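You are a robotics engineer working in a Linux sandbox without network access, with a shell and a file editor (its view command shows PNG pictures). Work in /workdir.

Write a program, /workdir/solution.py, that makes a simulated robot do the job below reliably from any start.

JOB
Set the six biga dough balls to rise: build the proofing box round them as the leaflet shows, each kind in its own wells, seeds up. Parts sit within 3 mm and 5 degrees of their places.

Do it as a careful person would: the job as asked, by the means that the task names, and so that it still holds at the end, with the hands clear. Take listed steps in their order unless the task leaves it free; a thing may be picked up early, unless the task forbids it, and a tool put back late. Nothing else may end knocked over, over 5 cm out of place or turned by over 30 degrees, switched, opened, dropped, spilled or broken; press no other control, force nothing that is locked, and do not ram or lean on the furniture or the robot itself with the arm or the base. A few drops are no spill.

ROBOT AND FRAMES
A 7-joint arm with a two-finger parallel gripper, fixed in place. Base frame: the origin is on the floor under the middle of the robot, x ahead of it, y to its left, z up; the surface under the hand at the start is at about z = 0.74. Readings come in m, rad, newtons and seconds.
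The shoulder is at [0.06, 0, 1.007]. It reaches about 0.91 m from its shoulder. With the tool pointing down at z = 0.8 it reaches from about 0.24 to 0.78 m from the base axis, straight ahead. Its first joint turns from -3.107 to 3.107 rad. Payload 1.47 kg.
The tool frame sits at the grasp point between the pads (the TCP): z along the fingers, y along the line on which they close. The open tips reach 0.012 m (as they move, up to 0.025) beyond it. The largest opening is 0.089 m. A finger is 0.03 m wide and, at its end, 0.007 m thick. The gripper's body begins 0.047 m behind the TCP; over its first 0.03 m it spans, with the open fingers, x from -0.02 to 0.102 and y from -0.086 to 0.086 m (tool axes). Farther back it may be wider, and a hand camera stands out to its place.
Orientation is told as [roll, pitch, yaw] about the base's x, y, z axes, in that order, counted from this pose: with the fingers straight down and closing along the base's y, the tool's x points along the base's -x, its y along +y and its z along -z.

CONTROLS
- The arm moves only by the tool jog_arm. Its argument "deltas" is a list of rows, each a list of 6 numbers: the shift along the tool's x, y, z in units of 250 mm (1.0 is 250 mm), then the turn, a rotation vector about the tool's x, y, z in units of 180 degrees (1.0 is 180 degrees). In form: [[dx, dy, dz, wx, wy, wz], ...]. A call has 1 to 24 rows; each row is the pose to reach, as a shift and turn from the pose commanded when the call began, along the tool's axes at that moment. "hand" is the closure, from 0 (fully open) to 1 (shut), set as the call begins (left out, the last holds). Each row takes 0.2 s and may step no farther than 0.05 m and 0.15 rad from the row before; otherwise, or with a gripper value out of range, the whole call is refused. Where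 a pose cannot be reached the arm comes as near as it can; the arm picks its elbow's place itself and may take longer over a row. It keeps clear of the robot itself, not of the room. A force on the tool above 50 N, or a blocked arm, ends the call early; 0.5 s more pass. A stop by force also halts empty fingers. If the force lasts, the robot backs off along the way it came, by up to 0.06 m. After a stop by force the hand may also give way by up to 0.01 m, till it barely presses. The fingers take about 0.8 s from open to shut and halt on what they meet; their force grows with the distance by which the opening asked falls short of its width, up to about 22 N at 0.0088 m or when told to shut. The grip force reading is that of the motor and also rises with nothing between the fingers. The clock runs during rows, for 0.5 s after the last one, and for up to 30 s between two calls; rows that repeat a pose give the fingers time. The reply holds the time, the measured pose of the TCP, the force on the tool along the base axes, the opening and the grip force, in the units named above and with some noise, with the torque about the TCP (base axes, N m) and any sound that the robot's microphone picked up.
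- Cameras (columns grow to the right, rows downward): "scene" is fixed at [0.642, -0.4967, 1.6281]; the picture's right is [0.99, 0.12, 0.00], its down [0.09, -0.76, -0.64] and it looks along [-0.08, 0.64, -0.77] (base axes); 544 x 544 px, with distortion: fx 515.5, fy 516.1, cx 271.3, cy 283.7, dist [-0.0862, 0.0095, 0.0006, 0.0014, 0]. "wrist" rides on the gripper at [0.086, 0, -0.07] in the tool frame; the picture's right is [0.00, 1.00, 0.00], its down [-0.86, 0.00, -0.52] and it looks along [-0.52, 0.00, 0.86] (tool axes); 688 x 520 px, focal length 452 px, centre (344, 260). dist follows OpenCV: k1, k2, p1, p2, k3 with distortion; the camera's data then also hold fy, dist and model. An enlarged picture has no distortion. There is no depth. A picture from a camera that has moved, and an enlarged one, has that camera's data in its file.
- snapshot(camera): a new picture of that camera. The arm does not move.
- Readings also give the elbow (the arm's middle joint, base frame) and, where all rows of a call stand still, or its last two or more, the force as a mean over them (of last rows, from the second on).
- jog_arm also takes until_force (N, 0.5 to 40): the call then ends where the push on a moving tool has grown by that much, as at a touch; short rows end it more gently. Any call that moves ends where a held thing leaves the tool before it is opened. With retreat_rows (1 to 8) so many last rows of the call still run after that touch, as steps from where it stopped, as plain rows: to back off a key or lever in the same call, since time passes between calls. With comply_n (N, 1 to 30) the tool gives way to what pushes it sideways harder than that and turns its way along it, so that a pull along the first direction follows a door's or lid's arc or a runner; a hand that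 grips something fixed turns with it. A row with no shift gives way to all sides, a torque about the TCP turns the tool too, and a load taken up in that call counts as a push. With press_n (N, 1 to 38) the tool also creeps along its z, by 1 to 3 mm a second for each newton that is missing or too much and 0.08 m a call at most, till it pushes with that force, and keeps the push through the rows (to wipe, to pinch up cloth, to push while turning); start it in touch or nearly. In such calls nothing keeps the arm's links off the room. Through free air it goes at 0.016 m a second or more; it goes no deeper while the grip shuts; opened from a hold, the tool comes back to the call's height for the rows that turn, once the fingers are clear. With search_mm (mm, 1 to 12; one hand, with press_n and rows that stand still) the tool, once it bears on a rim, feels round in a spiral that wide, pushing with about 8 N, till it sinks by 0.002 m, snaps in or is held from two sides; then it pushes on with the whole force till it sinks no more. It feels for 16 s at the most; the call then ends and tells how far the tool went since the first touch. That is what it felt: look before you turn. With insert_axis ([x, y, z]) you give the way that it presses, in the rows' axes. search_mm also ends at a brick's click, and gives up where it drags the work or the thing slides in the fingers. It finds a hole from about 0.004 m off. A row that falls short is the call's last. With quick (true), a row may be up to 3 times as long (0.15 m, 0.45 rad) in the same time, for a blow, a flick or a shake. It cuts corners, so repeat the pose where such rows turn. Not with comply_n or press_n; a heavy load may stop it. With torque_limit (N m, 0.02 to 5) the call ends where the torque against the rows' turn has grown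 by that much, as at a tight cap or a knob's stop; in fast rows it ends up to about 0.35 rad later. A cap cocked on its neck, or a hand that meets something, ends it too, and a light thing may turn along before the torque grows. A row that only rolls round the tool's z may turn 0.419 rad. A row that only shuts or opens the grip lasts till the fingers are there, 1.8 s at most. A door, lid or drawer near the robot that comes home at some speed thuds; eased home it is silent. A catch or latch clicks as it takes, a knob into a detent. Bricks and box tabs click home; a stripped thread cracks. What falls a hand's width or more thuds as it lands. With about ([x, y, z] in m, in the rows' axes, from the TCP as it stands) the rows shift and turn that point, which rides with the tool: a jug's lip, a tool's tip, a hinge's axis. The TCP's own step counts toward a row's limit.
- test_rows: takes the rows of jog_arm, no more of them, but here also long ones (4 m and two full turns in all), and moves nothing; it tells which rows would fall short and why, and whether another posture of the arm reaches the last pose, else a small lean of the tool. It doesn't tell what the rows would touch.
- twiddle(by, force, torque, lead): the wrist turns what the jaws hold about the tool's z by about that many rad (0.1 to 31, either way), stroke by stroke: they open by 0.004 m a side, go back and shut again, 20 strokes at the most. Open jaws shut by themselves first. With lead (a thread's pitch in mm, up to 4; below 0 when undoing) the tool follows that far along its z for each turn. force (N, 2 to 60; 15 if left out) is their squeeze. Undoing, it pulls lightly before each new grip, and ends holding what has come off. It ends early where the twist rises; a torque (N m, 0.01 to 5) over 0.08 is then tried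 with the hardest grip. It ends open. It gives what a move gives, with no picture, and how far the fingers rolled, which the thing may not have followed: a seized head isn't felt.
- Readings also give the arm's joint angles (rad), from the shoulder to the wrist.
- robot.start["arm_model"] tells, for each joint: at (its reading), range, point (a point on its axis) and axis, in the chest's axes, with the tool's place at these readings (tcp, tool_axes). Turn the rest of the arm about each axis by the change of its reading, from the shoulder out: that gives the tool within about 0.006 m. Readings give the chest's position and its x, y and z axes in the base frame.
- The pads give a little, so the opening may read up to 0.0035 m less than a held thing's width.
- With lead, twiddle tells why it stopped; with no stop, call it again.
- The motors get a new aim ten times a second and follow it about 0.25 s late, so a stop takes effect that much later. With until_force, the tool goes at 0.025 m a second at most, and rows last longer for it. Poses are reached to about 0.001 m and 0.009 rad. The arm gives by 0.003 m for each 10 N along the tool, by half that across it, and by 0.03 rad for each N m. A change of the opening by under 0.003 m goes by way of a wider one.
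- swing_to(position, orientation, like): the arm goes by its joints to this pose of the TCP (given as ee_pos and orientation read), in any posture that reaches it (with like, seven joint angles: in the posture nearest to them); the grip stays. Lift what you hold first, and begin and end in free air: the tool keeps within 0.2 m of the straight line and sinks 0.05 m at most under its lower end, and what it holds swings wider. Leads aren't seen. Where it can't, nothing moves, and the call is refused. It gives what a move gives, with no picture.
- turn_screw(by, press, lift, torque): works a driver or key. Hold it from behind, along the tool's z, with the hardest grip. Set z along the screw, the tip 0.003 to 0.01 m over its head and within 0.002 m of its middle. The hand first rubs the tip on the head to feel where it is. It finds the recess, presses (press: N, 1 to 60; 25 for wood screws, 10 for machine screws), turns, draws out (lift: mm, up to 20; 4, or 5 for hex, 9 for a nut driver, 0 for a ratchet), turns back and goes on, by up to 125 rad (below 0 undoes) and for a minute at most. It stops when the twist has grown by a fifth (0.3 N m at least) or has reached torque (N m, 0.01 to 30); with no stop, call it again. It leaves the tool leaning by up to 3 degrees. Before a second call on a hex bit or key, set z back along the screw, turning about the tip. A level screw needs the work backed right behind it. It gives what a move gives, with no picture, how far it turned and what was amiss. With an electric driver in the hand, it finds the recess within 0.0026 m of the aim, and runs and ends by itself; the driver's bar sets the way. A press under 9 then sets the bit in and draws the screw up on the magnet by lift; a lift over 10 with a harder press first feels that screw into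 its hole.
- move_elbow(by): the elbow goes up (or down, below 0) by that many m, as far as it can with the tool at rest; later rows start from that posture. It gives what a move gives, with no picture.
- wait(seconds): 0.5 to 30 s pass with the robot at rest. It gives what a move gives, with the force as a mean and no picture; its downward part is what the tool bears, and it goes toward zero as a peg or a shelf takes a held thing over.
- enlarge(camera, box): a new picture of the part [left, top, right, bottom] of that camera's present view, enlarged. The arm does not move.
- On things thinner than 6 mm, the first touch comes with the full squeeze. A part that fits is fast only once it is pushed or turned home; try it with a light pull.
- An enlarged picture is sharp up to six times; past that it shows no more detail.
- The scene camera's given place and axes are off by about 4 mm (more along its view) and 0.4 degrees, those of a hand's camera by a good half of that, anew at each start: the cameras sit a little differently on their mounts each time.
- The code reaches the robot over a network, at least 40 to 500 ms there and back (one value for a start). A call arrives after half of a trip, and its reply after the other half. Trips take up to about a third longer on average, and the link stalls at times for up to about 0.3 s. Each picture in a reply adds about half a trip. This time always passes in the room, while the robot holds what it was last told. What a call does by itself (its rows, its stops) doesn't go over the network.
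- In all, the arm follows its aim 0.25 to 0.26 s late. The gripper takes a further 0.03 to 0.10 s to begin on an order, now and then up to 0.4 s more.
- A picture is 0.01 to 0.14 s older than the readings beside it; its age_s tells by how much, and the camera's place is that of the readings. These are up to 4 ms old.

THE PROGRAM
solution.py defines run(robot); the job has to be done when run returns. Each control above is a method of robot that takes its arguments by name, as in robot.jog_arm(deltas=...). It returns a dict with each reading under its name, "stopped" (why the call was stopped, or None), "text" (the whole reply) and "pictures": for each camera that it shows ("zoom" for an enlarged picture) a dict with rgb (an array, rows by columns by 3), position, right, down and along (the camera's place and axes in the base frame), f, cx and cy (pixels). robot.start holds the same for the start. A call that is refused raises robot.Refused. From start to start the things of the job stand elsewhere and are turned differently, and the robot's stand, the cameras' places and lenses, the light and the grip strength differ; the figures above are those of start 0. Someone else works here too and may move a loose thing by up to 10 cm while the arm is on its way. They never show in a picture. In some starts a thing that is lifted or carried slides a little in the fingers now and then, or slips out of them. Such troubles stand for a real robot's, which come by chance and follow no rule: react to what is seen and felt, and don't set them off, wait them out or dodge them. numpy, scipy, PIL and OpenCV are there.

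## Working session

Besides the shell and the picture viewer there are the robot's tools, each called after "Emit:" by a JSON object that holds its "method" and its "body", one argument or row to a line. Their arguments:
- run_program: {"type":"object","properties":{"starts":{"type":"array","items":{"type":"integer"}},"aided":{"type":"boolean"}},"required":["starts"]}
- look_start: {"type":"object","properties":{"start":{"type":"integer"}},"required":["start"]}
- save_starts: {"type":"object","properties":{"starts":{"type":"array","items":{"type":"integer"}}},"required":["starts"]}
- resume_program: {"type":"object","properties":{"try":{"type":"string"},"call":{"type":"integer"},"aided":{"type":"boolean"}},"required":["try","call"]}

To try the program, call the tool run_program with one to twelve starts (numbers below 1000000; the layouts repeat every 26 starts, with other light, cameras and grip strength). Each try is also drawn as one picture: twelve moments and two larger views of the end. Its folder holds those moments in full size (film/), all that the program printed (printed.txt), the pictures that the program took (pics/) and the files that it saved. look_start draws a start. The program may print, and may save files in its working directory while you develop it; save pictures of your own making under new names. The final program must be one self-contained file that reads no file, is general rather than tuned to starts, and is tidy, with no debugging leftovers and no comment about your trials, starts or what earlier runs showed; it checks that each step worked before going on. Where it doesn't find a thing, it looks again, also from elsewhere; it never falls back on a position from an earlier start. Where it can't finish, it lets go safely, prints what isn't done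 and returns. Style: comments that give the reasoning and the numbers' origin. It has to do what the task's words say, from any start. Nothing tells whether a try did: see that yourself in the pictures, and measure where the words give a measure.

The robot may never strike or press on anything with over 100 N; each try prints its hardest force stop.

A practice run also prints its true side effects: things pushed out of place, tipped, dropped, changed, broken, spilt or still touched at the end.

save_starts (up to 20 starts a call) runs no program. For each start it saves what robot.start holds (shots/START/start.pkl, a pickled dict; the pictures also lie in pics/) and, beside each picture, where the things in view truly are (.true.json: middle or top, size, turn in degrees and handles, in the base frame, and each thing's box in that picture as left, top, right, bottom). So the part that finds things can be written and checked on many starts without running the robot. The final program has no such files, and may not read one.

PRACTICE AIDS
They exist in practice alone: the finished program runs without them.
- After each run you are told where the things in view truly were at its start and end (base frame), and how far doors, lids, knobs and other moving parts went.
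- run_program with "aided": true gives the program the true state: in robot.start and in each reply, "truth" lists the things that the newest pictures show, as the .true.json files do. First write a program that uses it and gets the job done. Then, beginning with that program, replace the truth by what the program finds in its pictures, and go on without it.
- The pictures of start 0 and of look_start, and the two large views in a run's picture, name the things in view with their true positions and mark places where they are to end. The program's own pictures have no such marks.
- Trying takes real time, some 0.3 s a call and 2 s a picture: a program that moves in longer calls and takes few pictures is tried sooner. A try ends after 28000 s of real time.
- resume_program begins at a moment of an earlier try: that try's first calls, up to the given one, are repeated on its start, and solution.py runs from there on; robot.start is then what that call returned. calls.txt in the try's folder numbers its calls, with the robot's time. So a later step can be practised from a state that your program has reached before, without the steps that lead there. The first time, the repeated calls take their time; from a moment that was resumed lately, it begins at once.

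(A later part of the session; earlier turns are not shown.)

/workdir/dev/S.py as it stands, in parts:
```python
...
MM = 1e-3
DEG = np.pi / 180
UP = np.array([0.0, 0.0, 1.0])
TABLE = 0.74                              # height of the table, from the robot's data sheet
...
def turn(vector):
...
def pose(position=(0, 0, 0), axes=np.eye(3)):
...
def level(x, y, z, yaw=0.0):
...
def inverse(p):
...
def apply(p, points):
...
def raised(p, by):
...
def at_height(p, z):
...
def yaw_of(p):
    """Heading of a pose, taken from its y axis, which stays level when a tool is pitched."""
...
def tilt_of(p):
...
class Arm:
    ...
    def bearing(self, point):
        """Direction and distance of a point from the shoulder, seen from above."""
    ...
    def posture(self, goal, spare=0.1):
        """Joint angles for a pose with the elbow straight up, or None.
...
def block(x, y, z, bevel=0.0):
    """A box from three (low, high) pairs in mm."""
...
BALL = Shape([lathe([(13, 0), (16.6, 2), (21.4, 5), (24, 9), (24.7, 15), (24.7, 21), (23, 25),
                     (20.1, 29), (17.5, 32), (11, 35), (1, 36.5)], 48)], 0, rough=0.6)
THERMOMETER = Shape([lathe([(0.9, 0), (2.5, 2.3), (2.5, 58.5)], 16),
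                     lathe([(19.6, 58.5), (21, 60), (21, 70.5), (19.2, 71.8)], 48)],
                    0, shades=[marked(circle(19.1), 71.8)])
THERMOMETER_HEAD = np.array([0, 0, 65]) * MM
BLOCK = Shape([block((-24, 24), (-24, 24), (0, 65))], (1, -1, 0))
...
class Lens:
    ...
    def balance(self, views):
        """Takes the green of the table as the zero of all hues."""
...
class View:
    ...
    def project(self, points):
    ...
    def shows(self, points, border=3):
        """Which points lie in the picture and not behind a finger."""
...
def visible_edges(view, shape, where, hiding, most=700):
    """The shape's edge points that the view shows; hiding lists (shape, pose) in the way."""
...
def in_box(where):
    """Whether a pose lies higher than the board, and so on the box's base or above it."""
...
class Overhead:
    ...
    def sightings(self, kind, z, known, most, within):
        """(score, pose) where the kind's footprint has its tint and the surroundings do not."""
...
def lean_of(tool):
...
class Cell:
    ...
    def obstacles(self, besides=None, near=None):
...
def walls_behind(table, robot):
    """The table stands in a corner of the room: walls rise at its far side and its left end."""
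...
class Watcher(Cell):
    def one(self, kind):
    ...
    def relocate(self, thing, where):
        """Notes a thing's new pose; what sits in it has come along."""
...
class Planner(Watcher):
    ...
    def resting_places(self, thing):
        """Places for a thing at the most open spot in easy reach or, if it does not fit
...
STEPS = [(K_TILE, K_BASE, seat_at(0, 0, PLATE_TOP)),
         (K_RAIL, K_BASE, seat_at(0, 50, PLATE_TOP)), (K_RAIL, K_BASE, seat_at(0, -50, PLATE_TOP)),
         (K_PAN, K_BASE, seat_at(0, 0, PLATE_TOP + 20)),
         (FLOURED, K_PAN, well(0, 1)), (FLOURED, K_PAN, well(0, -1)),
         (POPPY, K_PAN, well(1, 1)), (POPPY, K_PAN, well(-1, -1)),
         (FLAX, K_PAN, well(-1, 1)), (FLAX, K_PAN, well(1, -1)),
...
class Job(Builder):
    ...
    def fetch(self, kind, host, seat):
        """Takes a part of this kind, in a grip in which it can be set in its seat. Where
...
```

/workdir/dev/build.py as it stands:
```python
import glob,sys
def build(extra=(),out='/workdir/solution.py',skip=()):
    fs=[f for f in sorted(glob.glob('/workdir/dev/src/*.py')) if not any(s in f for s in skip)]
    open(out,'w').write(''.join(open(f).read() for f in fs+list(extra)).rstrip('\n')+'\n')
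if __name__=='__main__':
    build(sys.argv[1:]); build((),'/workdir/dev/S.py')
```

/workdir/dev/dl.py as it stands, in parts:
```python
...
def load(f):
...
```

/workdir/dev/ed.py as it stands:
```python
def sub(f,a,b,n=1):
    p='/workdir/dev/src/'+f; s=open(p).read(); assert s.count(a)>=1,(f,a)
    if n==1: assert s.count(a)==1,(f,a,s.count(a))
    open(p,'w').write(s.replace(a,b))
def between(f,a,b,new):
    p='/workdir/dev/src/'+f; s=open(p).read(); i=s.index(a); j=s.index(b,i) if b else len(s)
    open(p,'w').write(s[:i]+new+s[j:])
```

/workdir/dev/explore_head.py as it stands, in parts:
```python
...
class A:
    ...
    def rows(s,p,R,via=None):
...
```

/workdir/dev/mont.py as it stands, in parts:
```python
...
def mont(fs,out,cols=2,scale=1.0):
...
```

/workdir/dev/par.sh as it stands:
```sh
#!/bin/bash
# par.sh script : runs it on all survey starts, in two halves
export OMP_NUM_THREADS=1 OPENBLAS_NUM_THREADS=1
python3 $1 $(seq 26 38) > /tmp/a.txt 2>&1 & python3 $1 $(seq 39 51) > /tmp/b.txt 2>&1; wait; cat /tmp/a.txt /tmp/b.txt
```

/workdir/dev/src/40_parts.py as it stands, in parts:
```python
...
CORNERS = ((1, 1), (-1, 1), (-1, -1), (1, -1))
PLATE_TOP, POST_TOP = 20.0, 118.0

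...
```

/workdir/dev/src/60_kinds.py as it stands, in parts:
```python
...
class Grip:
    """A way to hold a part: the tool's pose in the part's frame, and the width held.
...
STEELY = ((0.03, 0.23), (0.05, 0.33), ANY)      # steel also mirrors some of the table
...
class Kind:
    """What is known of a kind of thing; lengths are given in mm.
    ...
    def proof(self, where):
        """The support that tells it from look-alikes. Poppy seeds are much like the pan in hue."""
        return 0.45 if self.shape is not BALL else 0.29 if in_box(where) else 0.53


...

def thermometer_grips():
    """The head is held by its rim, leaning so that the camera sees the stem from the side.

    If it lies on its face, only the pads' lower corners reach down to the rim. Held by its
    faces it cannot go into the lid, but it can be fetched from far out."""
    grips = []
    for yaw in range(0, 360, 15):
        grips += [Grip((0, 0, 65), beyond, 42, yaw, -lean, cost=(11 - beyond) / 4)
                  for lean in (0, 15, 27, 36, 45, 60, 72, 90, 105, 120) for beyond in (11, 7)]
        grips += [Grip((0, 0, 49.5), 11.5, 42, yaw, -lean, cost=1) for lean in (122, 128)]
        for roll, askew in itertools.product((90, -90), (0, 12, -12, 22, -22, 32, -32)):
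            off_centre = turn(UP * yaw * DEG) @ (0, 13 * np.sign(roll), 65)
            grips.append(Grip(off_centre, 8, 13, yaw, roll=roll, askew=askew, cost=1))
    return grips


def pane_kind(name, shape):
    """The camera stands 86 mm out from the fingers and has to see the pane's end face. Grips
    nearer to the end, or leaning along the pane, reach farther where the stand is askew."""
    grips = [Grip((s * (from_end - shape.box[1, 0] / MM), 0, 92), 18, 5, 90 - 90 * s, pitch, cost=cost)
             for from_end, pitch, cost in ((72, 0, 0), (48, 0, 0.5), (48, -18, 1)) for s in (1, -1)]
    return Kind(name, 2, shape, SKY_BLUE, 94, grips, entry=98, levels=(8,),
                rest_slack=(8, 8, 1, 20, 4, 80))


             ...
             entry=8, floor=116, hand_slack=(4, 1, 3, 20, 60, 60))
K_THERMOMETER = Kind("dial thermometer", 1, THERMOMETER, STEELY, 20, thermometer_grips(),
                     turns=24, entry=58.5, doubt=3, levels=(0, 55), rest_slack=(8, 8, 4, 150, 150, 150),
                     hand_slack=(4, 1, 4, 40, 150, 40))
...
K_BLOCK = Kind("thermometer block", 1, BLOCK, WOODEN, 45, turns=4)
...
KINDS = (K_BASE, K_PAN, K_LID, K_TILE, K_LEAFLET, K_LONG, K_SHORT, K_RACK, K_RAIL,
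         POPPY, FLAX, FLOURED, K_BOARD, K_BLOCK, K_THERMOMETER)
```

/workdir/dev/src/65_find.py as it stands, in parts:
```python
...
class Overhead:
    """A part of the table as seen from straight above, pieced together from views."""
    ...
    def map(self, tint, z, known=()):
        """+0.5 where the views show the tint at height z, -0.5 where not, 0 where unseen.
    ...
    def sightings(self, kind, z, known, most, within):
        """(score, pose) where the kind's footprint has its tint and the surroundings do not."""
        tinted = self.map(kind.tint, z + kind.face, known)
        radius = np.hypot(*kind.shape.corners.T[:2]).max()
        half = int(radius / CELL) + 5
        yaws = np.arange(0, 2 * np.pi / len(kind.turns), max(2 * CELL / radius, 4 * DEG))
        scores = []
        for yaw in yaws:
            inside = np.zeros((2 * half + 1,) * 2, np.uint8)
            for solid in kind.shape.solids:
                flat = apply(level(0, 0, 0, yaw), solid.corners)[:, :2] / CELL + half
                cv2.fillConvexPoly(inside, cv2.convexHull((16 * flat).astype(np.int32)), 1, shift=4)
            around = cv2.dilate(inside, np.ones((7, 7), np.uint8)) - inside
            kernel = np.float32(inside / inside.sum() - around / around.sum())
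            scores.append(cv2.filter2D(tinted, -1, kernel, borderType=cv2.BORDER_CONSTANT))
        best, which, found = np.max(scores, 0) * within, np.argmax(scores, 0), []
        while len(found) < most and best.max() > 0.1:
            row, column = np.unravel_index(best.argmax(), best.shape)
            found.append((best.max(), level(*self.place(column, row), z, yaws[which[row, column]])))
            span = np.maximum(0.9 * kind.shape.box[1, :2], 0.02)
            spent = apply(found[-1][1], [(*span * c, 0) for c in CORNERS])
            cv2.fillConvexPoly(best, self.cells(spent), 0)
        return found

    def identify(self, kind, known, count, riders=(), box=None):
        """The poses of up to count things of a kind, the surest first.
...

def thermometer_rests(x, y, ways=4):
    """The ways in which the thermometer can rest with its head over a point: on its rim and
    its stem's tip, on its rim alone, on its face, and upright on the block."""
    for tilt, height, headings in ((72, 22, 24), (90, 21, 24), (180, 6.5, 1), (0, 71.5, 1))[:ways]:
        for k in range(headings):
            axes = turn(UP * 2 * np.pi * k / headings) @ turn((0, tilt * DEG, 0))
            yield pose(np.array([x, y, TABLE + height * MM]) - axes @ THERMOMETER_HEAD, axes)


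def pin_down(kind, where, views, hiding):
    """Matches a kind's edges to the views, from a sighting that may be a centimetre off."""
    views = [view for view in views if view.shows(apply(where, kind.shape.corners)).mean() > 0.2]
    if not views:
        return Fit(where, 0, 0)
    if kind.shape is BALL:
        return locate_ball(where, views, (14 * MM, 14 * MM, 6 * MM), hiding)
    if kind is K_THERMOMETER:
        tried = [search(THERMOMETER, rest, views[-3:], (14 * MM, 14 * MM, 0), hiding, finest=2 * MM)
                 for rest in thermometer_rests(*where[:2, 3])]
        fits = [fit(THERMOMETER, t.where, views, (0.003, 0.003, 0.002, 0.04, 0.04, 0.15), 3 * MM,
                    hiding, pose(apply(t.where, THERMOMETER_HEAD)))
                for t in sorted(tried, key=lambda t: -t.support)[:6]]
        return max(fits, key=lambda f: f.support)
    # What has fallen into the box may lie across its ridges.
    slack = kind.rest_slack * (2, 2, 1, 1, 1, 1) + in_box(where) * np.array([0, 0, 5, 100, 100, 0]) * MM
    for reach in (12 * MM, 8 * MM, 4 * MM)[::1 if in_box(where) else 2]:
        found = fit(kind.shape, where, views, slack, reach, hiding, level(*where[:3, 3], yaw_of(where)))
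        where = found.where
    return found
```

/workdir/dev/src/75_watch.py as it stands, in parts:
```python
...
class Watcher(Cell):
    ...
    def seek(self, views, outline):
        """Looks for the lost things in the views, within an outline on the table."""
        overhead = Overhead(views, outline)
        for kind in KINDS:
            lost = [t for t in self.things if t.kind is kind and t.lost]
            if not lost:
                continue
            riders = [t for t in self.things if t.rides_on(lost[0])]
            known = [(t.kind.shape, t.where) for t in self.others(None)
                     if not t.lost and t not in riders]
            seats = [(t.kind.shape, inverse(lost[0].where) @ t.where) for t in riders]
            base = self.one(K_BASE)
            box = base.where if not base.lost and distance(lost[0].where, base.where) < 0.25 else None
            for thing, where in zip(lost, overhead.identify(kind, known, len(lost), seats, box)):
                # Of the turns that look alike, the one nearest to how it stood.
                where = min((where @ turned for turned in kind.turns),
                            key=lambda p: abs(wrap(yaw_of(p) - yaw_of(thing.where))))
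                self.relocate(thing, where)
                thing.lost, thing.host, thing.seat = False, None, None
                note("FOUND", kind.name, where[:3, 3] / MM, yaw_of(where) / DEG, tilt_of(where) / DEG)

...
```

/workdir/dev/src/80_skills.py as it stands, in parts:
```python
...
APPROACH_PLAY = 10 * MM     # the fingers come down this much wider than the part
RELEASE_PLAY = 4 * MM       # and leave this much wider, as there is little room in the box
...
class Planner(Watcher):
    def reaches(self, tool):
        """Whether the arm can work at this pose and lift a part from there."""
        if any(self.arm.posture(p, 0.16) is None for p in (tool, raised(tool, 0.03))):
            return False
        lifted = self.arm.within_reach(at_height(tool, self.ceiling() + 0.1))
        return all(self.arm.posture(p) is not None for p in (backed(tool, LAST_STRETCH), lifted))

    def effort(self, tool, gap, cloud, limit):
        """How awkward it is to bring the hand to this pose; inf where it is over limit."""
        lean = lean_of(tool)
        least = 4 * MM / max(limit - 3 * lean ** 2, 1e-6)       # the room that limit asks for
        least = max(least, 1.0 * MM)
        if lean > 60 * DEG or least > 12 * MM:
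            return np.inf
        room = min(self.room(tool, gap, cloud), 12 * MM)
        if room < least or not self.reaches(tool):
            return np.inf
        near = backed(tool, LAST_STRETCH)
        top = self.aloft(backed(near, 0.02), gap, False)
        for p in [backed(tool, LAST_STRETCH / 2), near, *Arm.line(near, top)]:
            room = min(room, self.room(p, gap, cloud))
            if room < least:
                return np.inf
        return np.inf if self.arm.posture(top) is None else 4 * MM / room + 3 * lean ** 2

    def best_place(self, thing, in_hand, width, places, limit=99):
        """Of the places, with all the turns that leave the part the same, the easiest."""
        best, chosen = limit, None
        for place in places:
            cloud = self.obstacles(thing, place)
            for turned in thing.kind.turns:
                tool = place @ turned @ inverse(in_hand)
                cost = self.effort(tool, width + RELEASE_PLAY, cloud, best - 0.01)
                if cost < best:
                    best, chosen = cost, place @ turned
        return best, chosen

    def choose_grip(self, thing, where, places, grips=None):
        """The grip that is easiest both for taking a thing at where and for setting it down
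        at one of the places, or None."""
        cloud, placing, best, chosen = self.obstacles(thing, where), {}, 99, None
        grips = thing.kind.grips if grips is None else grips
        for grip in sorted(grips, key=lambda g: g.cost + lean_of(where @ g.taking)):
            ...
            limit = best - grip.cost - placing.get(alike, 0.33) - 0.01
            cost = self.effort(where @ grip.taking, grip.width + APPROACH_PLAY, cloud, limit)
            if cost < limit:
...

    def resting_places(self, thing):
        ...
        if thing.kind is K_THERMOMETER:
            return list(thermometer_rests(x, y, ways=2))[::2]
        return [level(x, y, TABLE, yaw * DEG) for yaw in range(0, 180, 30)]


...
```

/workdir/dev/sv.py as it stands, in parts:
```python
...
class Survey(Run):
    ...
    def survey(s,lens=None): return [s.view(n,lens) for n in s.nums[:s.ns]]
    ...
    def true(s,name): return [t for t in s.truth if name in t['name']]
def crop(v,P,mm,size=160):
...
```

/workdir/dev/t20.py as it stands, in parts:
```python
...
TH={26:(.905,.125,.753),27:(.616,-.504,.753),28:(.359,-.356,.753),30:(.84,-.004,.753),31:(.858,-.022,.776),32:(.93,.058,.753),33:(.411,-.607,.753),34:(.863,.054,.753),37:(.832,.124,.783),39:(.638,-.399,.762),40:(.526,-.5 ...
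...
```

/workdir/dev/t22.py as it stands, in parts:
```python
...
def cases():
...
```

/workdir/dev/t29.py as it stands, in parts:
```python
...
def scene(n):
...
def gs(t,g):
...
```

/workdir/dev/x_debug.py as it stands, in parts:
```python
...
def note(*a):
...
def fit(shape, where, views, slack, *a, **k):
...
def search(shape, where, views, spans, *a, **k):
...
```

View /workdir/v/a.png

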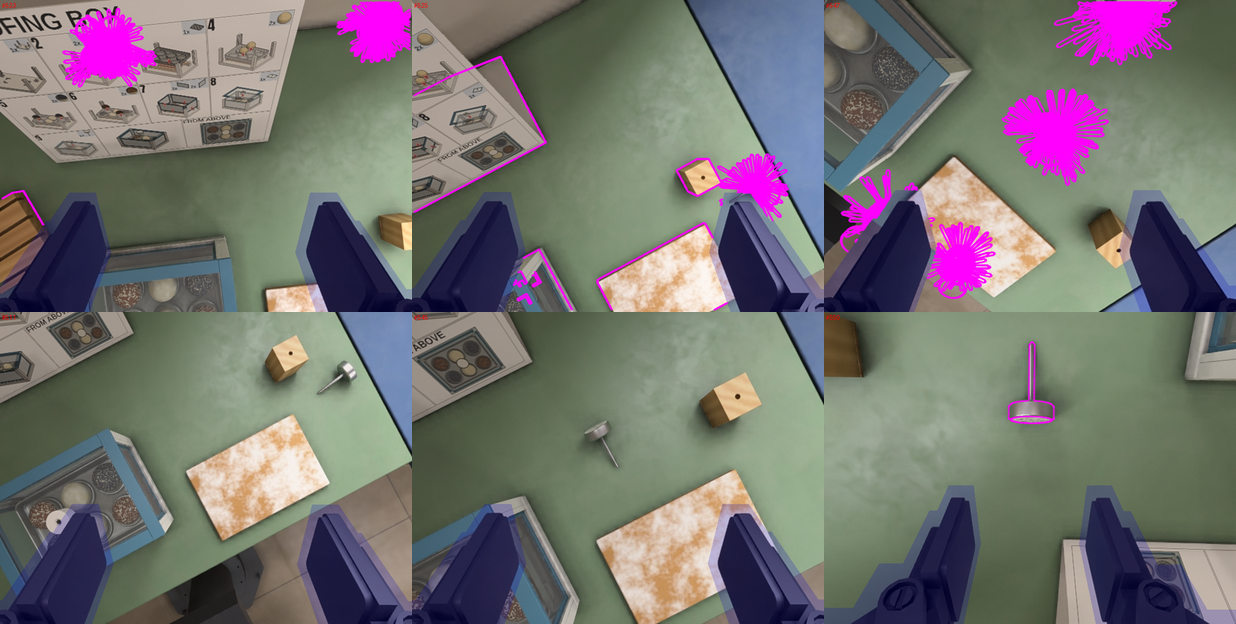

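```bash
cd /workdir/dev; cat > /tmp/e1.py <<'EOF'
from ed import *
sub('65_find.py','''            kernel = np.float32(''','''            if kind is K_THERMOMETER:       # lying down, its head fills only the middle
                inside = cv2.erode(inside, np.ones((5, 5), np.uint8))
            kernel = np.float32(''')
sub('65_find.py','thermometer_rests(*where[:2, 3])','thermometer_rests(*apply(where, THERMOMETER_HEAD)[:2])')
sub('60_kinds.py','''        """The support that tells it from look-alikes. Poppy seeds are much like the pan in hue."""
        return 0.45 if self.shape is not BALL else 0.29 if in_box(where) else 0.53
''','''        """The support that tells it from look-alikes."""
        if self.shape is BALL:
            return 0.29 if in_box(where) else 0.53      # poppy seeds have nearly the pan's hue
        return 0.64 if self.shape is THERMOMETER else 0.45      # so small a shape fits much by chance
''')
EOF
PYTHONPATH=. python3 /tmp/e1.py; cd ..; python3 dev/build.py dev/x_debug.py dev/x_run.py; grep -n "^TH" -A6 dev/t20.py | cut -c1-400
cat > dev/t53.py <<'EOF'
from sv import *
from t20 import TH
import sys,time
k=K_THERMOMETER
C=[]; S.note=lambda *a:C.append(a)
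for n in [int(a) for a in sys.argv[1:]]:
    s=Survey(n); L=s.lens; vs=s.survey(L); L.balance(vs); o=Overhead(vs,pickle.load(open('/tmp/tb%d.pkl'%n,'rb'))); t0=time.time(); out=[]
    names={k.name:k for k in KINDS}
    known=[(names[a].shape,w) for a,w in pickle.load(open('/tmp/det%d.pkl'%n,'rb')) if 'thermo' not in a]
    T=[np.array(t['centre']) for t in s.true(k.name)] or ([np.array(TH[n])] if n in TH else [])
    C.clear(); ws=o.identify(k,known,1)
    print(n,'%.0fs'%(time.time()-t0),[('%.0f'%(np.linalg.norm(apply(w,k.shape.middle)-T[0])/MM) if T else '?','tilt %.0f'%(tilt_of(w)/DEG)) for w in ws],' '.join('%d/%d%s'%(100*c[2],100*c[3],'*'*bool(T and np.linalg.norm(c[4]*MM-T[0])<.06)) for c in C),flush=True)
EOF
time dev/par.sh dev/t53.py
```

```text
3:TH={26:(.905,.125,.753),27:(.616,-.504,.753),28:(.359,-.356,.753),30:(.84,-.004,.753),31:(.858,-.022,.776),32:(.93,.058,.753),33:(.411,-.607,.753),34:(.863,.054,.753),37:(.832,.124,.783),39:(.638,-.399,.762),40:(.526,-.508,.783),41:(.757,-.468,.753),48:(.785,-.325,.753),50:(.885,.207,.753),51:(.535,-.034,.753)}
4-if __name__=='__main__':
5-    ims=[]
6-    for n in (31,39,40,37,32,26,28,51):
7-        s=Survey(n); P=np.array(TH[n]); vs=[v for v in s.survey()+s.calib() if v.shows(P[None],30)[0]][:3]
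8-        ims+=[crop(v,P,80,240) for v in vs]+[np.zeros((240,240,3),np.uint8)]*(3-len(vs))
9-    mont(ims,'v/a.png',6,1)
26 21s [('1', 'tilt 72')] 95/68* 67/35 50/43* 59/30 51/25 49/26
27 19s [('2', 'tilt 72')] 78/80* 63/82 61/66 66/48 60/42 61/36
28 22s [('1', 'tilt 72')] 82/85* 58/53 60/43 63/38 54/34 54/29
29 18s [('?', 'tilt 72')] 81/86 57/60 67/49 61/48 62/42 64/39
30 18s [('1', 'tilt 73')] 75/83* 70/69* 66/56 52/55 72/36 48/47
31 15s [('1', 'tilt 179')] 91/76* 95/50 61/40 58/34 58/33 55/31
32 16s [('2', 'tilt 73')] 97/90* 96/55* 80/45 60/42 53/43 57/34
33 17s [('6', 'tilt 86')] 77/97* 80/81* 63/58 70/52 63/40 60/30
34 14s [('4', 'tilt 72')] 84/84* 75/84* 50/61 50/58 55/48 47/47
35 14s [('?', 'tilt 72')] 89/83 55/50 58/44 62/30 57/28 55/20
36 16s [('?', 'tilt 73')] 80/80 70/58 62/59 57/58 59/37 63/35
37 20s [('2', 'tilt 3')] 88/70* 58/53 66/46 60/46 77/34 58/26
38 16s [('?', 'tilt 73')] 90/94 96/89 66/53 64/40 66/38 66/32
39 19s [('1', 'tilt 92')] 73/80* 72/47 76/43 57/49 63/43 66/37
40 21s [('12', 'tilt 180')] 91/68* 62/62 63/55 59/48 59/45 56/39
41 18s [('1', 'tilt 73')] 92/88* 65/48 59/43 61/41 59/37 60/33
42 21s [('?', 'tilt 73')] 94/79 72/45 56/43 57/40 62/32 53/30
43 22s [('?', 'tilt 72')] 71/83 77/55 54/56 43/55 50/48 46/33
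44 23s [('?', 'tilt 72')] 84/83 63/55 52/60 72/44 79/36 52/49
45 21s [('?', 'tilt 72')] 83/93 73/49 63/48 58/48 54/48 71/36
46 21s [('?', 'tilt 72')] 80/93 59/51 71/37 73/33 58/36 49/32
47 17s [('?', 'tilt 73')] 93/88 65/66 78/37 65/41 59/25 60/24
48 17s [('3', 'tilt 73')] 93/92* 63/54 66/51 55/56 62/40 57/40
49 17s [('?', 'tilt 73')] 84/89 67/58 73/45 57/53 62/32 59/29
50 22s [('1', 'tilt 72')] 92/85* 60/67 52/51 61/43 53/46 60/42
51 16s [('2', 'tilt 72')] 90/88* 60/88* 59/47 38/50 36/52 56/0
real	4m26.532s
user	8m16.262s
sys	0m1.241s
```

```bash
cd /workdir; cat > dev/t54.py <<'EOF'
from sv import *
import sys,time
k=K_THERMOMETER; S.note=lambda *a:0
ims=[]
for n,idx in ((27,1),(40,0),(33,0),(47,1)):
    s=Survey(n); L=s.lens; vs=s.survey(L); L.balance(vs); o=Overhead(vs,pickle.load(open('/tmp/tb%d.pkl'%n,'rb')))
    names={k.name:k for k in KINDS}
    known=[(names[a].shape,w) for a,w in pickle.load(open('/tmp/det%d.pkl'%n,'rb')) if 'thermo' not in a]
    k.proof=lambda w:0
    w=o.identify(k,known,3)[idx]; P=apply(w,THERMOMETER_HEAD); print(n,P,tilt_of(w)/DEG,any(a is BLOCK for a,b in known))
    V=[v for v in vs if v.shows(P[None],5)[0]][:3]
    for v in V:
        raw=v.raw.copy(); rows=visible_edges(v,THERMOMETER,w,known,most=60)
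        for q in v.project(apply(w,rows[:,0]))[0].round().astype(int): raw[q[1],q[0]]=(255,0,255)
        v.raw=raw; ims.append(crop(v,P,80,240))
    ims+=[np.zeros((240,240,3),np.uint8)]*(3-len(V))
mont(ims,'v/a.png',6,1)
EOF
python3 dev/t54.py
```

```text
27 [0.89 0.21 0.76] 90.51918953839163 False
40 [ 0.54 -0.51  0.75] 179.5336041187731 False
33 [ 0.43 -0.63  0.76] 85.62150927617088 False
47 [ 0.92 -0.16  0.76] 89.48431093089505 False
```

View /workdir/v/a.png

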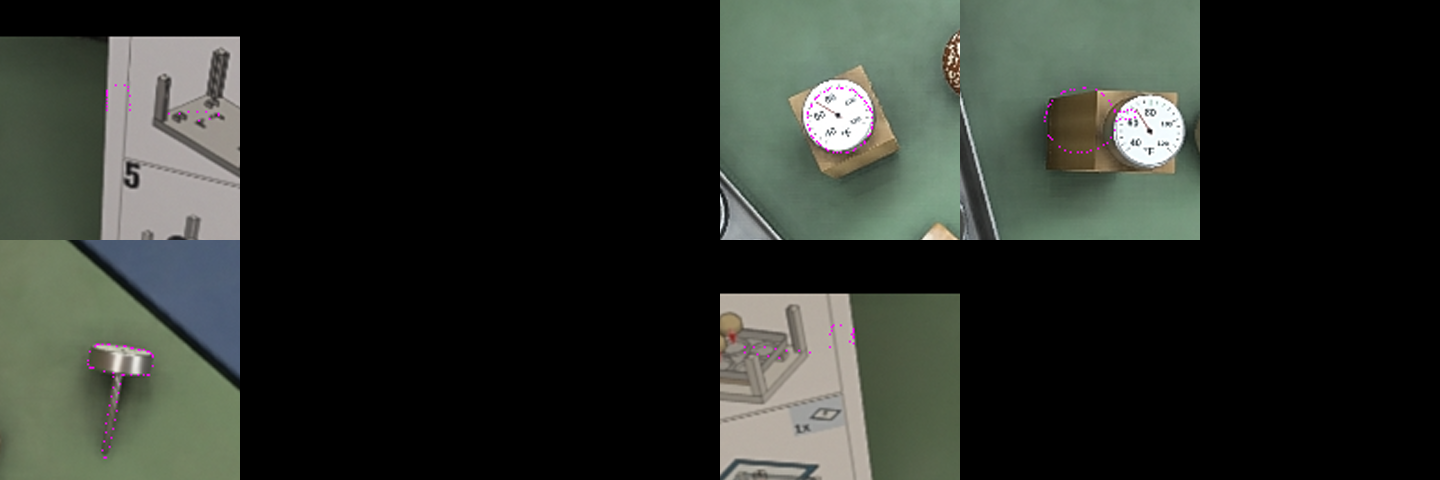

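```bash
cd /workdir; cat dev/t29.py; cat dev/t30.py; sed -i "s/if 'thermo' not in a/if 'dial' not in a/" dev/t53.py; python3 dev/t53.py 37 40
```

```text
from t27 import *
from sv import *
import time
def scene(n):
    s=Survey(n); c=Job(Fake()); res=pickle.load(open('/tmp/det%d.pkl'%n,'rb'))
    vs=s.survey(); s.lens.balance(vs); c.table=Overhead(vs,WORKSPACE).bare_table()
    for k in KINDS:
        ts=[t for t in c.things if t.kind is k]; T=s.true(k.name); ws=[w for nm,w in res if nm==k.name]
        if len(T)==k.count and k is not K_THERMOMETER: ws=[level(*t['centre'][:2],t['centre'][2]-t['size'][2]/2,t['yaw']*DEG) for t in T]
        for t,w in zip(ts,ws): c.relocate(t,w); t.lost=False
    return c
def gs(t,g):
    tool=t.where@g.taking; return '%.0f/%.0f'%(lean_of(tool)/DEG,lean_of(g.tool)/DEG)+('c%.1f'%g.cost if g.cost>.35 else '')
if __name__=='__main__':
  for n in map(int,sys.argv[1:]):
    c=scene(n); out=[]; t0=time.time()
    for k,hk,seat in STEPS:
        host=c.one(hk); goal=host.where@seat; got=[]
        c.take=lambda t,g:got.append((t,g)); 
        def lay(places):
            t,g=got[-1]; p=c.best_place(t,inverse(g.tool),g.width,places)[1]; out.append('STAGE(%s>%.0f t%.0f)'%(gs(t,g),lean_of(p@g.tool)/DEG,tilt_of(p)/DEG)); c.relocate(t,p)
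        c.lay_down=lay
        for _ in range(2):
            try: c.fetch(k,host,seat); t,g=got[-1]; out.append(k.name[:2]+gs(t,g)); t.where=goal; t.host=host; t.seat=seat; break
            except Missing: got[-1][0].lost=False
            except Bump:
                out.append('FAIL:'+k.name[:6]); ts=[t for t in c.things if t.kind is k and not t.host]
                if ts: ts[0].where=goal; ts[0].host=host; ts[0].lost=False
                break
    print(n,'%.0fs'%(time.time()-t0),' '.join(o for o in out if not o.endswith('0/0') or len(o)>5),flush=True)
from t29 import *
def why(c,t,where,top=6,width=APPROACH_PLAY):
    cl=c.obstacles(t,where); rows=[]
    for g in t.kind.grips:
        tool=where@g.taking
        if lean_of(tool)>1.1: continue
        q=c.arm.posture(tool,-9); 
        if q is None: continue
        rm=c.room(tool,g.width+width,cl)
        rows.append((-min(rm,.003),lean_of(tool),'lean %.0f w%.0f room %.1f'%(lean_of(tool)/DEG,g.width/MM,rm/MM),q,c.arm.posture(raised(tool,.03),-9),c.arm.posture(c.arm.within_reach(at_height(tool,c.ceiling()+.1)),-9),c.effort(tool,g.width+width,cl,99)))
    for r in sorted(rows,key=lambda r:r[:2])[:top]: print('  ',*r[2:])
if __name__=='__main__':
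    c=scene(27); t=c.one(K_TILE); print(t.where[:3,3]); why(c,t,t.where,3)
    c=scene(42); 
    for t in c.things:
        if t.kind is FLOURED: print(t.where[:3,3]); why(c,t,t.where,3)
    c=scene(32); t=c.one(K_THERMOMETER); print(t.where[:3]); why(c,t,t.where)
37 19s [('2', 'tilt 3')] 88/71* 58/53 66/46 60/46 77/34 58/26
40 19s [('12', 'tilt 180')] 91/68* 62/62 63/55 59/48 59/45 56/39
```

```bash
cd /workdir/dev; cat > /tmp/e1.py <<'EOF'
from ed import *
between('60_kinds.py','def thermometer_grips','def pane_kind','''def thermometer_grips():
    """The head is held by its rim, leaning so that the camera sees the stem from the side.

    Where the head lies flat, on the block or on its face, only the pads' lower corners reach
    down to the rim. Held by its faces it cannot go into the lid, but it can be fetched from
    far out."""
    grips = []
    for yaw in range(0, 360, 15):
        heading = turn(UP * yaw * DEG)
        grips += [Grip((0, 0, 65), beyond, 42, yaw, -lean, cost=(11 - beyond) / 4)
                  for lean in (0, 15, 27, 36, 45, 54, 72, 90, 105, 120) for beyond in (11, 7)]
        for lean in (15, 27, 36, 45, 54):
            # The middle of the tips, with the corner 5 mm past the axis and 2 mm clear.
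            out, up = 16 * np.cos(lean * DEG) - 5, 16 * np.sin(lean * DEG) + 2
            grips += [Grip(heading @ (out, 0, 58.5 + up), 0, 42, yaw, -lean, cost=1),
                      Grip(heading @ (out, 0, 71.8 - up), 0, 42, yaw, lean - 180, cost=1)]
        for roll, askew in itertools.product((90, -90), (0, 12, -12, 22, -22, 32, -32)):
            grips.append(Grip(heading @ (0, 13 * np.sign(roll), 65), 8, 13, yaw, roll=roll,
                              askew=askew, cost=1))
    return grips


''')
sub('80_skills.py','''        """Whether the arm can work at this pose and lift a part from there."""
        if any(self.arm.posture(p, 0.16) is None for p in (tool, raised(tool, 0.03))):''','''        """Whether the arm can work at this pose and lift a part from there. A grip is chosen
        with more to spare, as the part will not sit in it quite as planned."""
        spare = 0.11 if self.held else 0.16
        if any(self.arm.posture(p, spare) is None for p in (tool, raised(tool, 0.03))):''')
sub('80_skills.py','if lean > 60 * DEG or','if lean > (66 if self.held else 58) * DEG or')
sub('80_skills.py','''            return list(thermometer_rests(x, y, ways=2))[::2]
''','''            # With its stem pointing away, the hand leans outward to take it.
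            outward = np.r_[x, y] - self.arm.pivots[0, :2]
            return [p for p in thermometer_rests(x, y, ways=2) if p[:2, 2] @ outward < 0][::2]
''')
between('65_find.py','''        tried = [search(THERMOMETER''','''        return max(fits''','''        def hidden_by(rest):                # upright, its stem is in the block
            foot = at_height(rest, TABLE)
            return hiding + [(BLOCK, foot)] * bool(tilt_of(rest) < 30 * DEG)

        tried = [search(THERMOMETER, rest, views[-3:], (14 * MM, 14 * MM, 0), hidden_by(rest),
                        finest=2 * MM)
                 for rest in thermometer_rests(*apply(where, THERMOMETER_HEAD)[:2])]
        fits = [fit(THERMOMETER, t.where, views, (0.003, 0.003, 0.002, 0.04, 0.04, 0.15), 3 * MM,
                    hidden_by(t.where), pose(apply(t.where, THERMOMETER_HEAD)))
                for t in sorted(tried, key=lambda t: -t.support)[:6]]
''')
EOF
PYTHONPATH=. python3 /tmp/e1.py; cd ..; python3 dev/build.py dev/x_debug.py dev/x_run.py; python3 dev/t53.py 37 40 31; cat > dev/t55.py <<'EOF'
from t29 import *
# the thermometer in all rests, with the box built
for n in map(int,sys.argv[1:]):
    c=scene(n); c.walls=walls_behind(c.table,np.array([.06,0]))
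    for k,hk,seat in STEPS[:-1]:
        host=c.one(hk); t=[t for t in c.things if t.kind is k and not t.host][0]; t.where=host.where@seat; t.host=host; t.seat=seat; t.lost=False
    th=c.one(K_THERMOMETER); blk=c.one(K_BLOCK); out=[]; t0=time.time()
    head=apply(th.where,THERMOMETER_HEAD); k,hk,seat=STEPS[-1]; host=c.one(hk)
    rests=list(thermometer_rests(*head[:2])); cases=[('as',th.where),('face',rests[-2]),('rim',rests[24+n%24])]
    if tilt_of(th.where)<.3 or n==40: blk.where=level(*head[:2],TABLE); blk.lost=False; cases=[]
    if not blk.lost: cases.append(('block',level(*blk.where[:2,3],TABLE+6.5*MM)))
    for name,w in cases:
        c.relocate(th,w); got=[]; o=name+':'
        c.take=lambda t,g:got.append((t,g))
        def lay(places):
            global o
            t,g=got[-1]; p=c.best_place(t,inverse(g.tool),g.width,places)[1]; o+='STAGE(%s>%.0f t%.0f)'%(gs(t,g),lean_of(p@g.tool)/DEG,tilt_of(p)/DEG); c.relocate(t,p)
        c.lay_down=lay
        for _ in range(2):
            try: c.fetch(k,host,seat); t,g=got[-1]; o+=gs(t,g); break
            except Bump: o+='FAIL'; break
            except Trouble: pass
        out.append(o)
    print(n,'%.0fs r%.2f'%(time.time()-t0,c.arm.bearing(head)[1]),' '.join(out),flush=True)
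EOF
time dev/par.sh dev/t55.py
```

```text
37 19s [('2', 'tilt 3')] 88/71* 58/53 66/46 60/46 77/34 58/41
40 19s [('12', 'tilt 180')] 91/68* 62/62 63/55 59/48 59/45 56/39
31 16s [('1', 'tilt 179')] 91/76* 95/50 61/40 58/34 58/33 55/32
Still running in the background as job /tmp/bash_jobs.1000/6556dfeaac2b (pid 8582).
```

```bash
cd /workdir; cat > dev/t56.py <<'EOF'
from sv import *
k=K_THERMOMETER; S.note=lambda *a:0
n=40
s=Survey(n); L=s.lens; vs=s.survey(L); L.balance(vs); o=Overhead(vs,pickle.load(open('/tmp/tb%d.pkl'%n,'rb')))
names={k.name:k for k in KINDS}
known=[(names[a].shape,w) for a,w in pickle.load(open('/tmp/det%d.pkl'%n,'rb')) if 'dial' not in a]
for z in k.levels: print([(round(float(a),2),b[:3,3]) for a,b in o.sightings(k,z,known,2,o.within)])
w=level(.526,-.508,.7465); V=[v for v in vs if v.shows(apply(w,k.shape.corners)).mean()>.2]
h=[(BLOCK,at_height(w,TABLE))]
t=search(THERMOMETER,w,V,(.014,.014,0),h,finest=2*MM); print(t.where[:3,3],t.support)
f=fit(THERMOMETER,t.where,V,(0.003, 0.003, 0.002, 0.04, 0.04, 0.15), 3 * MM,h,pose(apply(t.where,THERMOMETER_HEAD))); print(f, [len(visible_edges(v,THERMOMETER,w,h)) for v in V])
ims=[]
for v in V:
    raw=v.raw.copy(); rows=visible_edges(v,THERMOMETER,f.where,h,most=90)
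    for q in v.project(apply(f.where,rows[:,0]))[0].round().astype(int): raw[q[1],q[0]]=(255,0,255)
    v.raw=raw; ims.append(crop(v,apply(w,THERMOMETER_HEAD),50,360))
mont(ims,'v/a.png',4,1)
EOF
python3 dev/t56.py; cat /tmp/a.txt /tmp/b.txt
```

```text
[(0.64, array([0.3 , 0.12, 0.74])), (0.6, array([0.3 , 0.3 , 0.74]))]
[(0.91, array([ 0.52, -0.51,  0.8 ])), (0.62, array([0.26, 0.18, 0.8 ]))]
[ 0.53 -0.51  0.75] 0.7464981963540864
Fit(where=array([[ 1.  , -0.01,  0.01,  0.52],
       [ 0.01,  1.  ,  0.04, -0.51],
       [-0.01, -0.04,  1.  ,  0.75],
       [ 0.  ,  0.  ,  0.  ,  1.  ]]), support=np.float64(0.6642156862745098), firm=np.float64(1.0)) [206, 203, 0]
26 180s r0.83 as:27/45c1.0 face:STAGE(54/126c1.0>36 t90)36/54 rim:STAGE(37/90c4.2>0 t90)36/54 block:15/15
27 184s r0.76 as:32/54c1.0 face:FAIL rim:STAGE(15/90c1.0>0 t90)36/54 block:0/0
28 105s r0.44 as:27/45 face:STAGE(54/126c1.0>36 t90)36/54 rim:36/54 block:0/0
39 100s r0.68 as:37/54c1.0 face:STAGE(54/126c1.0>36 t90)36/54 rim:36/54 block:15/15c1.0
40 3s r0.69 block:0/0
41 190s r0.81 as:28/45 face:STAGE(54/126c1.0>36 t90)36/54 rim:STAGE(30/90c1.0>0 t90)36/54 block:0/0
42 174s r0.81 as:37/36 face:STAGE(54/126c1.0>36 t90)36/54 rim:STAGE(30/90c1.0>0 t90)36/54 block:15/15c1.0
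```

View /workdir/v/a.png

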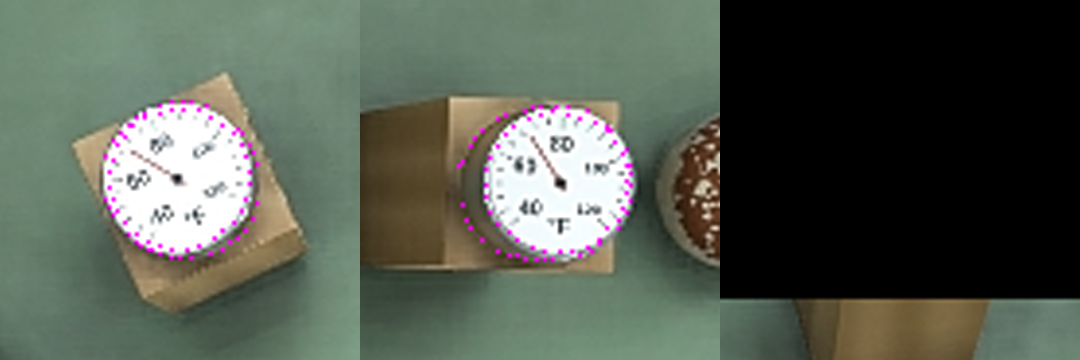

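```bash
cd /workdir/dev; kill -- -$(cat /tmp/bash_jobs.1000/6556dfeaac2b/pid); cat /tmp/a.txt /tmp/b.txt | cut -c1-150 | tail -9; cat > /tmp/e1.py <<'EOF'
from ed import *
sub('60_kinds.py','''            grips += [Grip(heading @ (out, 0, 58.5 + up), 0, 42, yaw, -lean, cost=1),
                      Grip(heading @ (out, 0, 71.8 - up), 0, 42, yaw, lean - 180, cost=1)]''','''            grips += [Grip(heading @ (out, 0, 58.5 + up), 0, 42, yaw, -lean, cost=2.5),
                      Grip(heading @ (out, 0, 71.8 - up), 0, 42, yaw, lean - 180, cost=2.5)]''')
between('60_kinds.py','K_THERMOMETER = ','K_RACK','''K_THERMOMETER = Kind("dial thermometer", 1, THERMOMETER, STEELY, 68, thermometer_grips(),
                     turns=24, entry=58.5, doubt=3, levels=(-47, 6.5), floor=76,
                     rest_slack=(8, 8, 4, 150, 150, 150), hand_slack=(4, 1, 4, 40, 150, 40))
''')
between('65_find.py','def thermometer_rests','def pin_down','''def thermometer_rests(x, y, z=TABLE):
    """The ways in which the thermometer can lie on a surface with its head over a point: on
    its rim and its stem's tip, on its rim alone, and on its face."""
    for tilt, height, headings in ((72, 22, 24), (90, 21, 24), (180, 6.5, 1)):
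        for k in range(headings):
            axes = turn(UP * 2 * np.pi * k / headings) @ turn((0, tilt * DEG, 0))
            yield pose(np.array([x, y, z + height * MM]) - axes @ THERMOMETER_HEAD, axes)


def locate_thermometer(where, views, hiding):
    """The height of its head tells whether it lies on the table or the lid, or stands in its block."""
    x, y, z = apply(where, THERMOMETER_HEAD)
    rests = thermometer_rests(x, y, TABLE if z < TABLE + 0.1 else TABLE + LID_TOP * MM)
    if 0.05 < z - TABLE < 0.1:
        rests, hiding = [level(x, y, TABLE + 6.5 * MM)], hiding + [(BLOCK, level(x, y, TABLE))]
    tried = [search(THERMOMETER, rest, views[-3:], (14 * MM, 14 * MM, 0), hiding, finest=2 * MM)
             for rest in rests]
    fits = [fit(THERMOMETER, t.where, views, (0.003, 0.003, 0.002, 0.04, 0.04, 0.15), 3 * MM,
                hiding, pose(apply(t.where, THERMOMETER_HEAD)))
            for t in sorted(tried, key=lambda t: -t.support)[:6]]
    return max(fits, key=lambda f: f.support)


''')
between('65_find.py','        def hidden_by','    # What has fallen','''        return locate_thermometer(where, views, hiding)
''')
sub('40_parts.py','PLATE_TOP, POST_TOP = 20.0, 118.0','PLATE_TOP, POST_TOP, LID_TOP = 20.0, 118.0, 123.0')
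sub('80_skills.py','for p in thermometer_rests(x, y, ways=2) if p[:2, 2] @ outward < 0][::2]','for p in thermometer_rests(x, y) if p[:2, 2] @ outward < -0.2][::2]')
between('80_skills.py','    def effort(','        near = backed','''    def effort(self, tool, width, play, cloud, limit):
        """How awkward it is to bring the hand, open by width and play, to this pose and to
        close it on width; inf where that is over limit."""
        lean, gap = lean_of(tool), width + play
        least = 4 * MM / max(limit - 3 * lean ** 2, 1e-6)       # the room that limit asks for
        least = max(least, 1.0 * MM)
        if lean > (66 if self.held else 58) * DEG or least > 12 * MM:
            return np.inf
        room = min(self.room(tool, gap, cloud), 12 * MM)
        if room < least or not self.reaches(tool) or self.room(tool, width, cloud) < 1.0 * MM:
            return np.inf
''')
sub('80_skills.py','self.effort(tool, width + RELEASE_PLAY, cloud','self.effort(tool, width, RELEASE_PLAY, cloud')
sub('80_skills.py','grip.width + APPROACH_PLAY, cloud, limit)','grip.width, APPROACH_PLAY, cloud, limit)')
sub('75_watch.py','''                note("FOUND"''','''                block = self.one(K_BLOCK)
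                if kind is K_THERMOMETER and block.lost and tilt_of(where) < 30 * DEG:
                    block.where, block.lost = level(*where[:2, 3], TABLE), False    # hidden by the dial
                note("FOUND"''')
EOF
PYTHONPATH=. python3 /tmp/e1.py; cd ..; python3 dev/build.py dev/x_debug.py dev/x_run.py; sed -i "s/('face',rests\[-2\])/('face',rests[-1])/; s/cases=\[('as',th.where),.*/cases=[('as',th.where)]/; s/if not blk.lost: cases.append/if not blk.lost and not cases: cases.append/" dev/t55.py; python3 dev/t53.py 37 40 31 & python3 dev/t55.py 37 40 31; wait
```

```text
26 180s r0.83 as:27/45c1.0 face:STAGE(54/126c1.0>36 t90)36/54 rim:STAGE(37/90c4.2>0 t90)36/54 block:15/15
27 184s r0.76 as:32/54c1.0 face:FAIL rim:STAGE(15/90c1.0>0 t90)36/54 block:0/0
28 105s r0.44 as:27/45 face:STAGE(54/126c1.0>36 t90)36/54 rim:36/54 block:0/0
39 100s r0.68 as:37/54c1.0 face:STAGE(54/126c1.0>36 t90)36/54 rim:36/54 block:15/15c1.0
40 3s r0.69 block:0/0
41 190s r0.81 as:28/45 face:STAGE(54/126c1.0>36 t90)36/54 rim:STAGE(30/90c1.0>0 t90)36/54 block:0/0
42 174s r0.81 as:37/36 face:STAGE(54/126c1.0>36 t90)36/54 rim:STAGE(30/90c1.0>0 t90)36/54 block:15/15c1.0
37 3s r0.78 block:27/27c2.5
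40 3s r0.69 block:15/15c2.5
37 14s [('2', 'tilt 3')] 88/71* 77/38 60/46 59/41 66/35 58/24
40 16s [('2', 'tilt 3')] 90/66* 63/55 60/48 58/45 62/37 56/23
31 12s [('1', 'tilt 179')] 91/76* 95/48* 58/33 61/31 55/32 58/19
31 64s r0.80 as:FAIL
```

```bash
cd /workdir; sed -i 's/return 0.64 if self.shape is THERMOMETER/return 0.6 if self.shape is THERMOMETER/' dev/src/60_kinds.py; python3 dev/build.py dev/x_debug.py dev/x_run.py; cat > dev/t57.py <<'EOF'
from t29 import *
n=31
c=scene(n); c.walls=walls_behind(c.table,np.array([.06,0]))
for k,hk,seat in STEPS[:-1]:
    host=c.one(hk); t=[t for t in c.things if t.kind is k and not t.host][0]; t.where=host.where@seat; t.host=host; t.seat=seat; t.lost=False
th=c.one(K_THERMOMETER); print(th.where, c.one(K_BLOCK).where[:3,3]); cl=c.obstacles(th,th.where)
rows=[]
for g in th.kind.grips:
    tool=th.where@g.taking
    if lean_of(tool)>1.1 or g.cost!=2.5: continue
    if c.arm.posture(tool,0.1) is None: continue
    print('%.0f %.0f'%(lean_of(tool)/DEG,yaw_of(tool)/DEG),'room %.1f %.1f'%(c.room(tool,.052,cl)/MM,c.room(tool,.042,cl)/MM),c.reaches(tool),c.effort(tool,.042,.01,cl,99),end=' | ')
print(); P=c.resting_places(th); print(len(P),P[0][:3,3])
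EOF
python3 dev/t57.py
```

```text
[[-0.1  -1.    0.    0.86]
 [-1.    0.1   0.01 -0.02]
 [-0.01  0.   -1.    0.81]
 [ 0.    0.    0.    1.  ]] [0.86 0.05 0.74]
46 -126 room 1.6 0.7 False inf | 55 -126 room 1.5 0.7 False inf | 37 -141 room 1.7 0.6 True inf | 46 -141 room 1.5 0.6 True inf | 55 -141 room 1.4 0.6 True inf | 27 -156 room 0.0 0.6 True inf | 36 -156 room 1.4 0.6 True inf | 45 -156 room 1.5 0.6 True inf | 54 -156 room 1.3 0.6 True inf | 27 -171 room 0.0 0.5 True inf | 36 -171 room 0.8 0.5 True inf | 27 174 room 0.0 0.0 True inf | 36 174 room 0.0 0.0 False inf | 27 159 room 0.0 0.0 True inf | 36 159 room 0.0 0.0 True inf | 45 159 room 0.0 0.0 False inf | 54 159 room 0.0 0.0 True inf | 27 144 room 0.0 0.0 True inf | 36 144 room 0.0 0.0 True inf | 45 144 room 0.0 0.0 True inf | 54 144 room 0.0 0.0 True inf | 35 129 room 0.0 0.0 True inf | 44 129 room 0.0 0.0 True inf | 53 129 room 0.0 0.0 True inf | 
9 [0.31 0.51 0.74]
```

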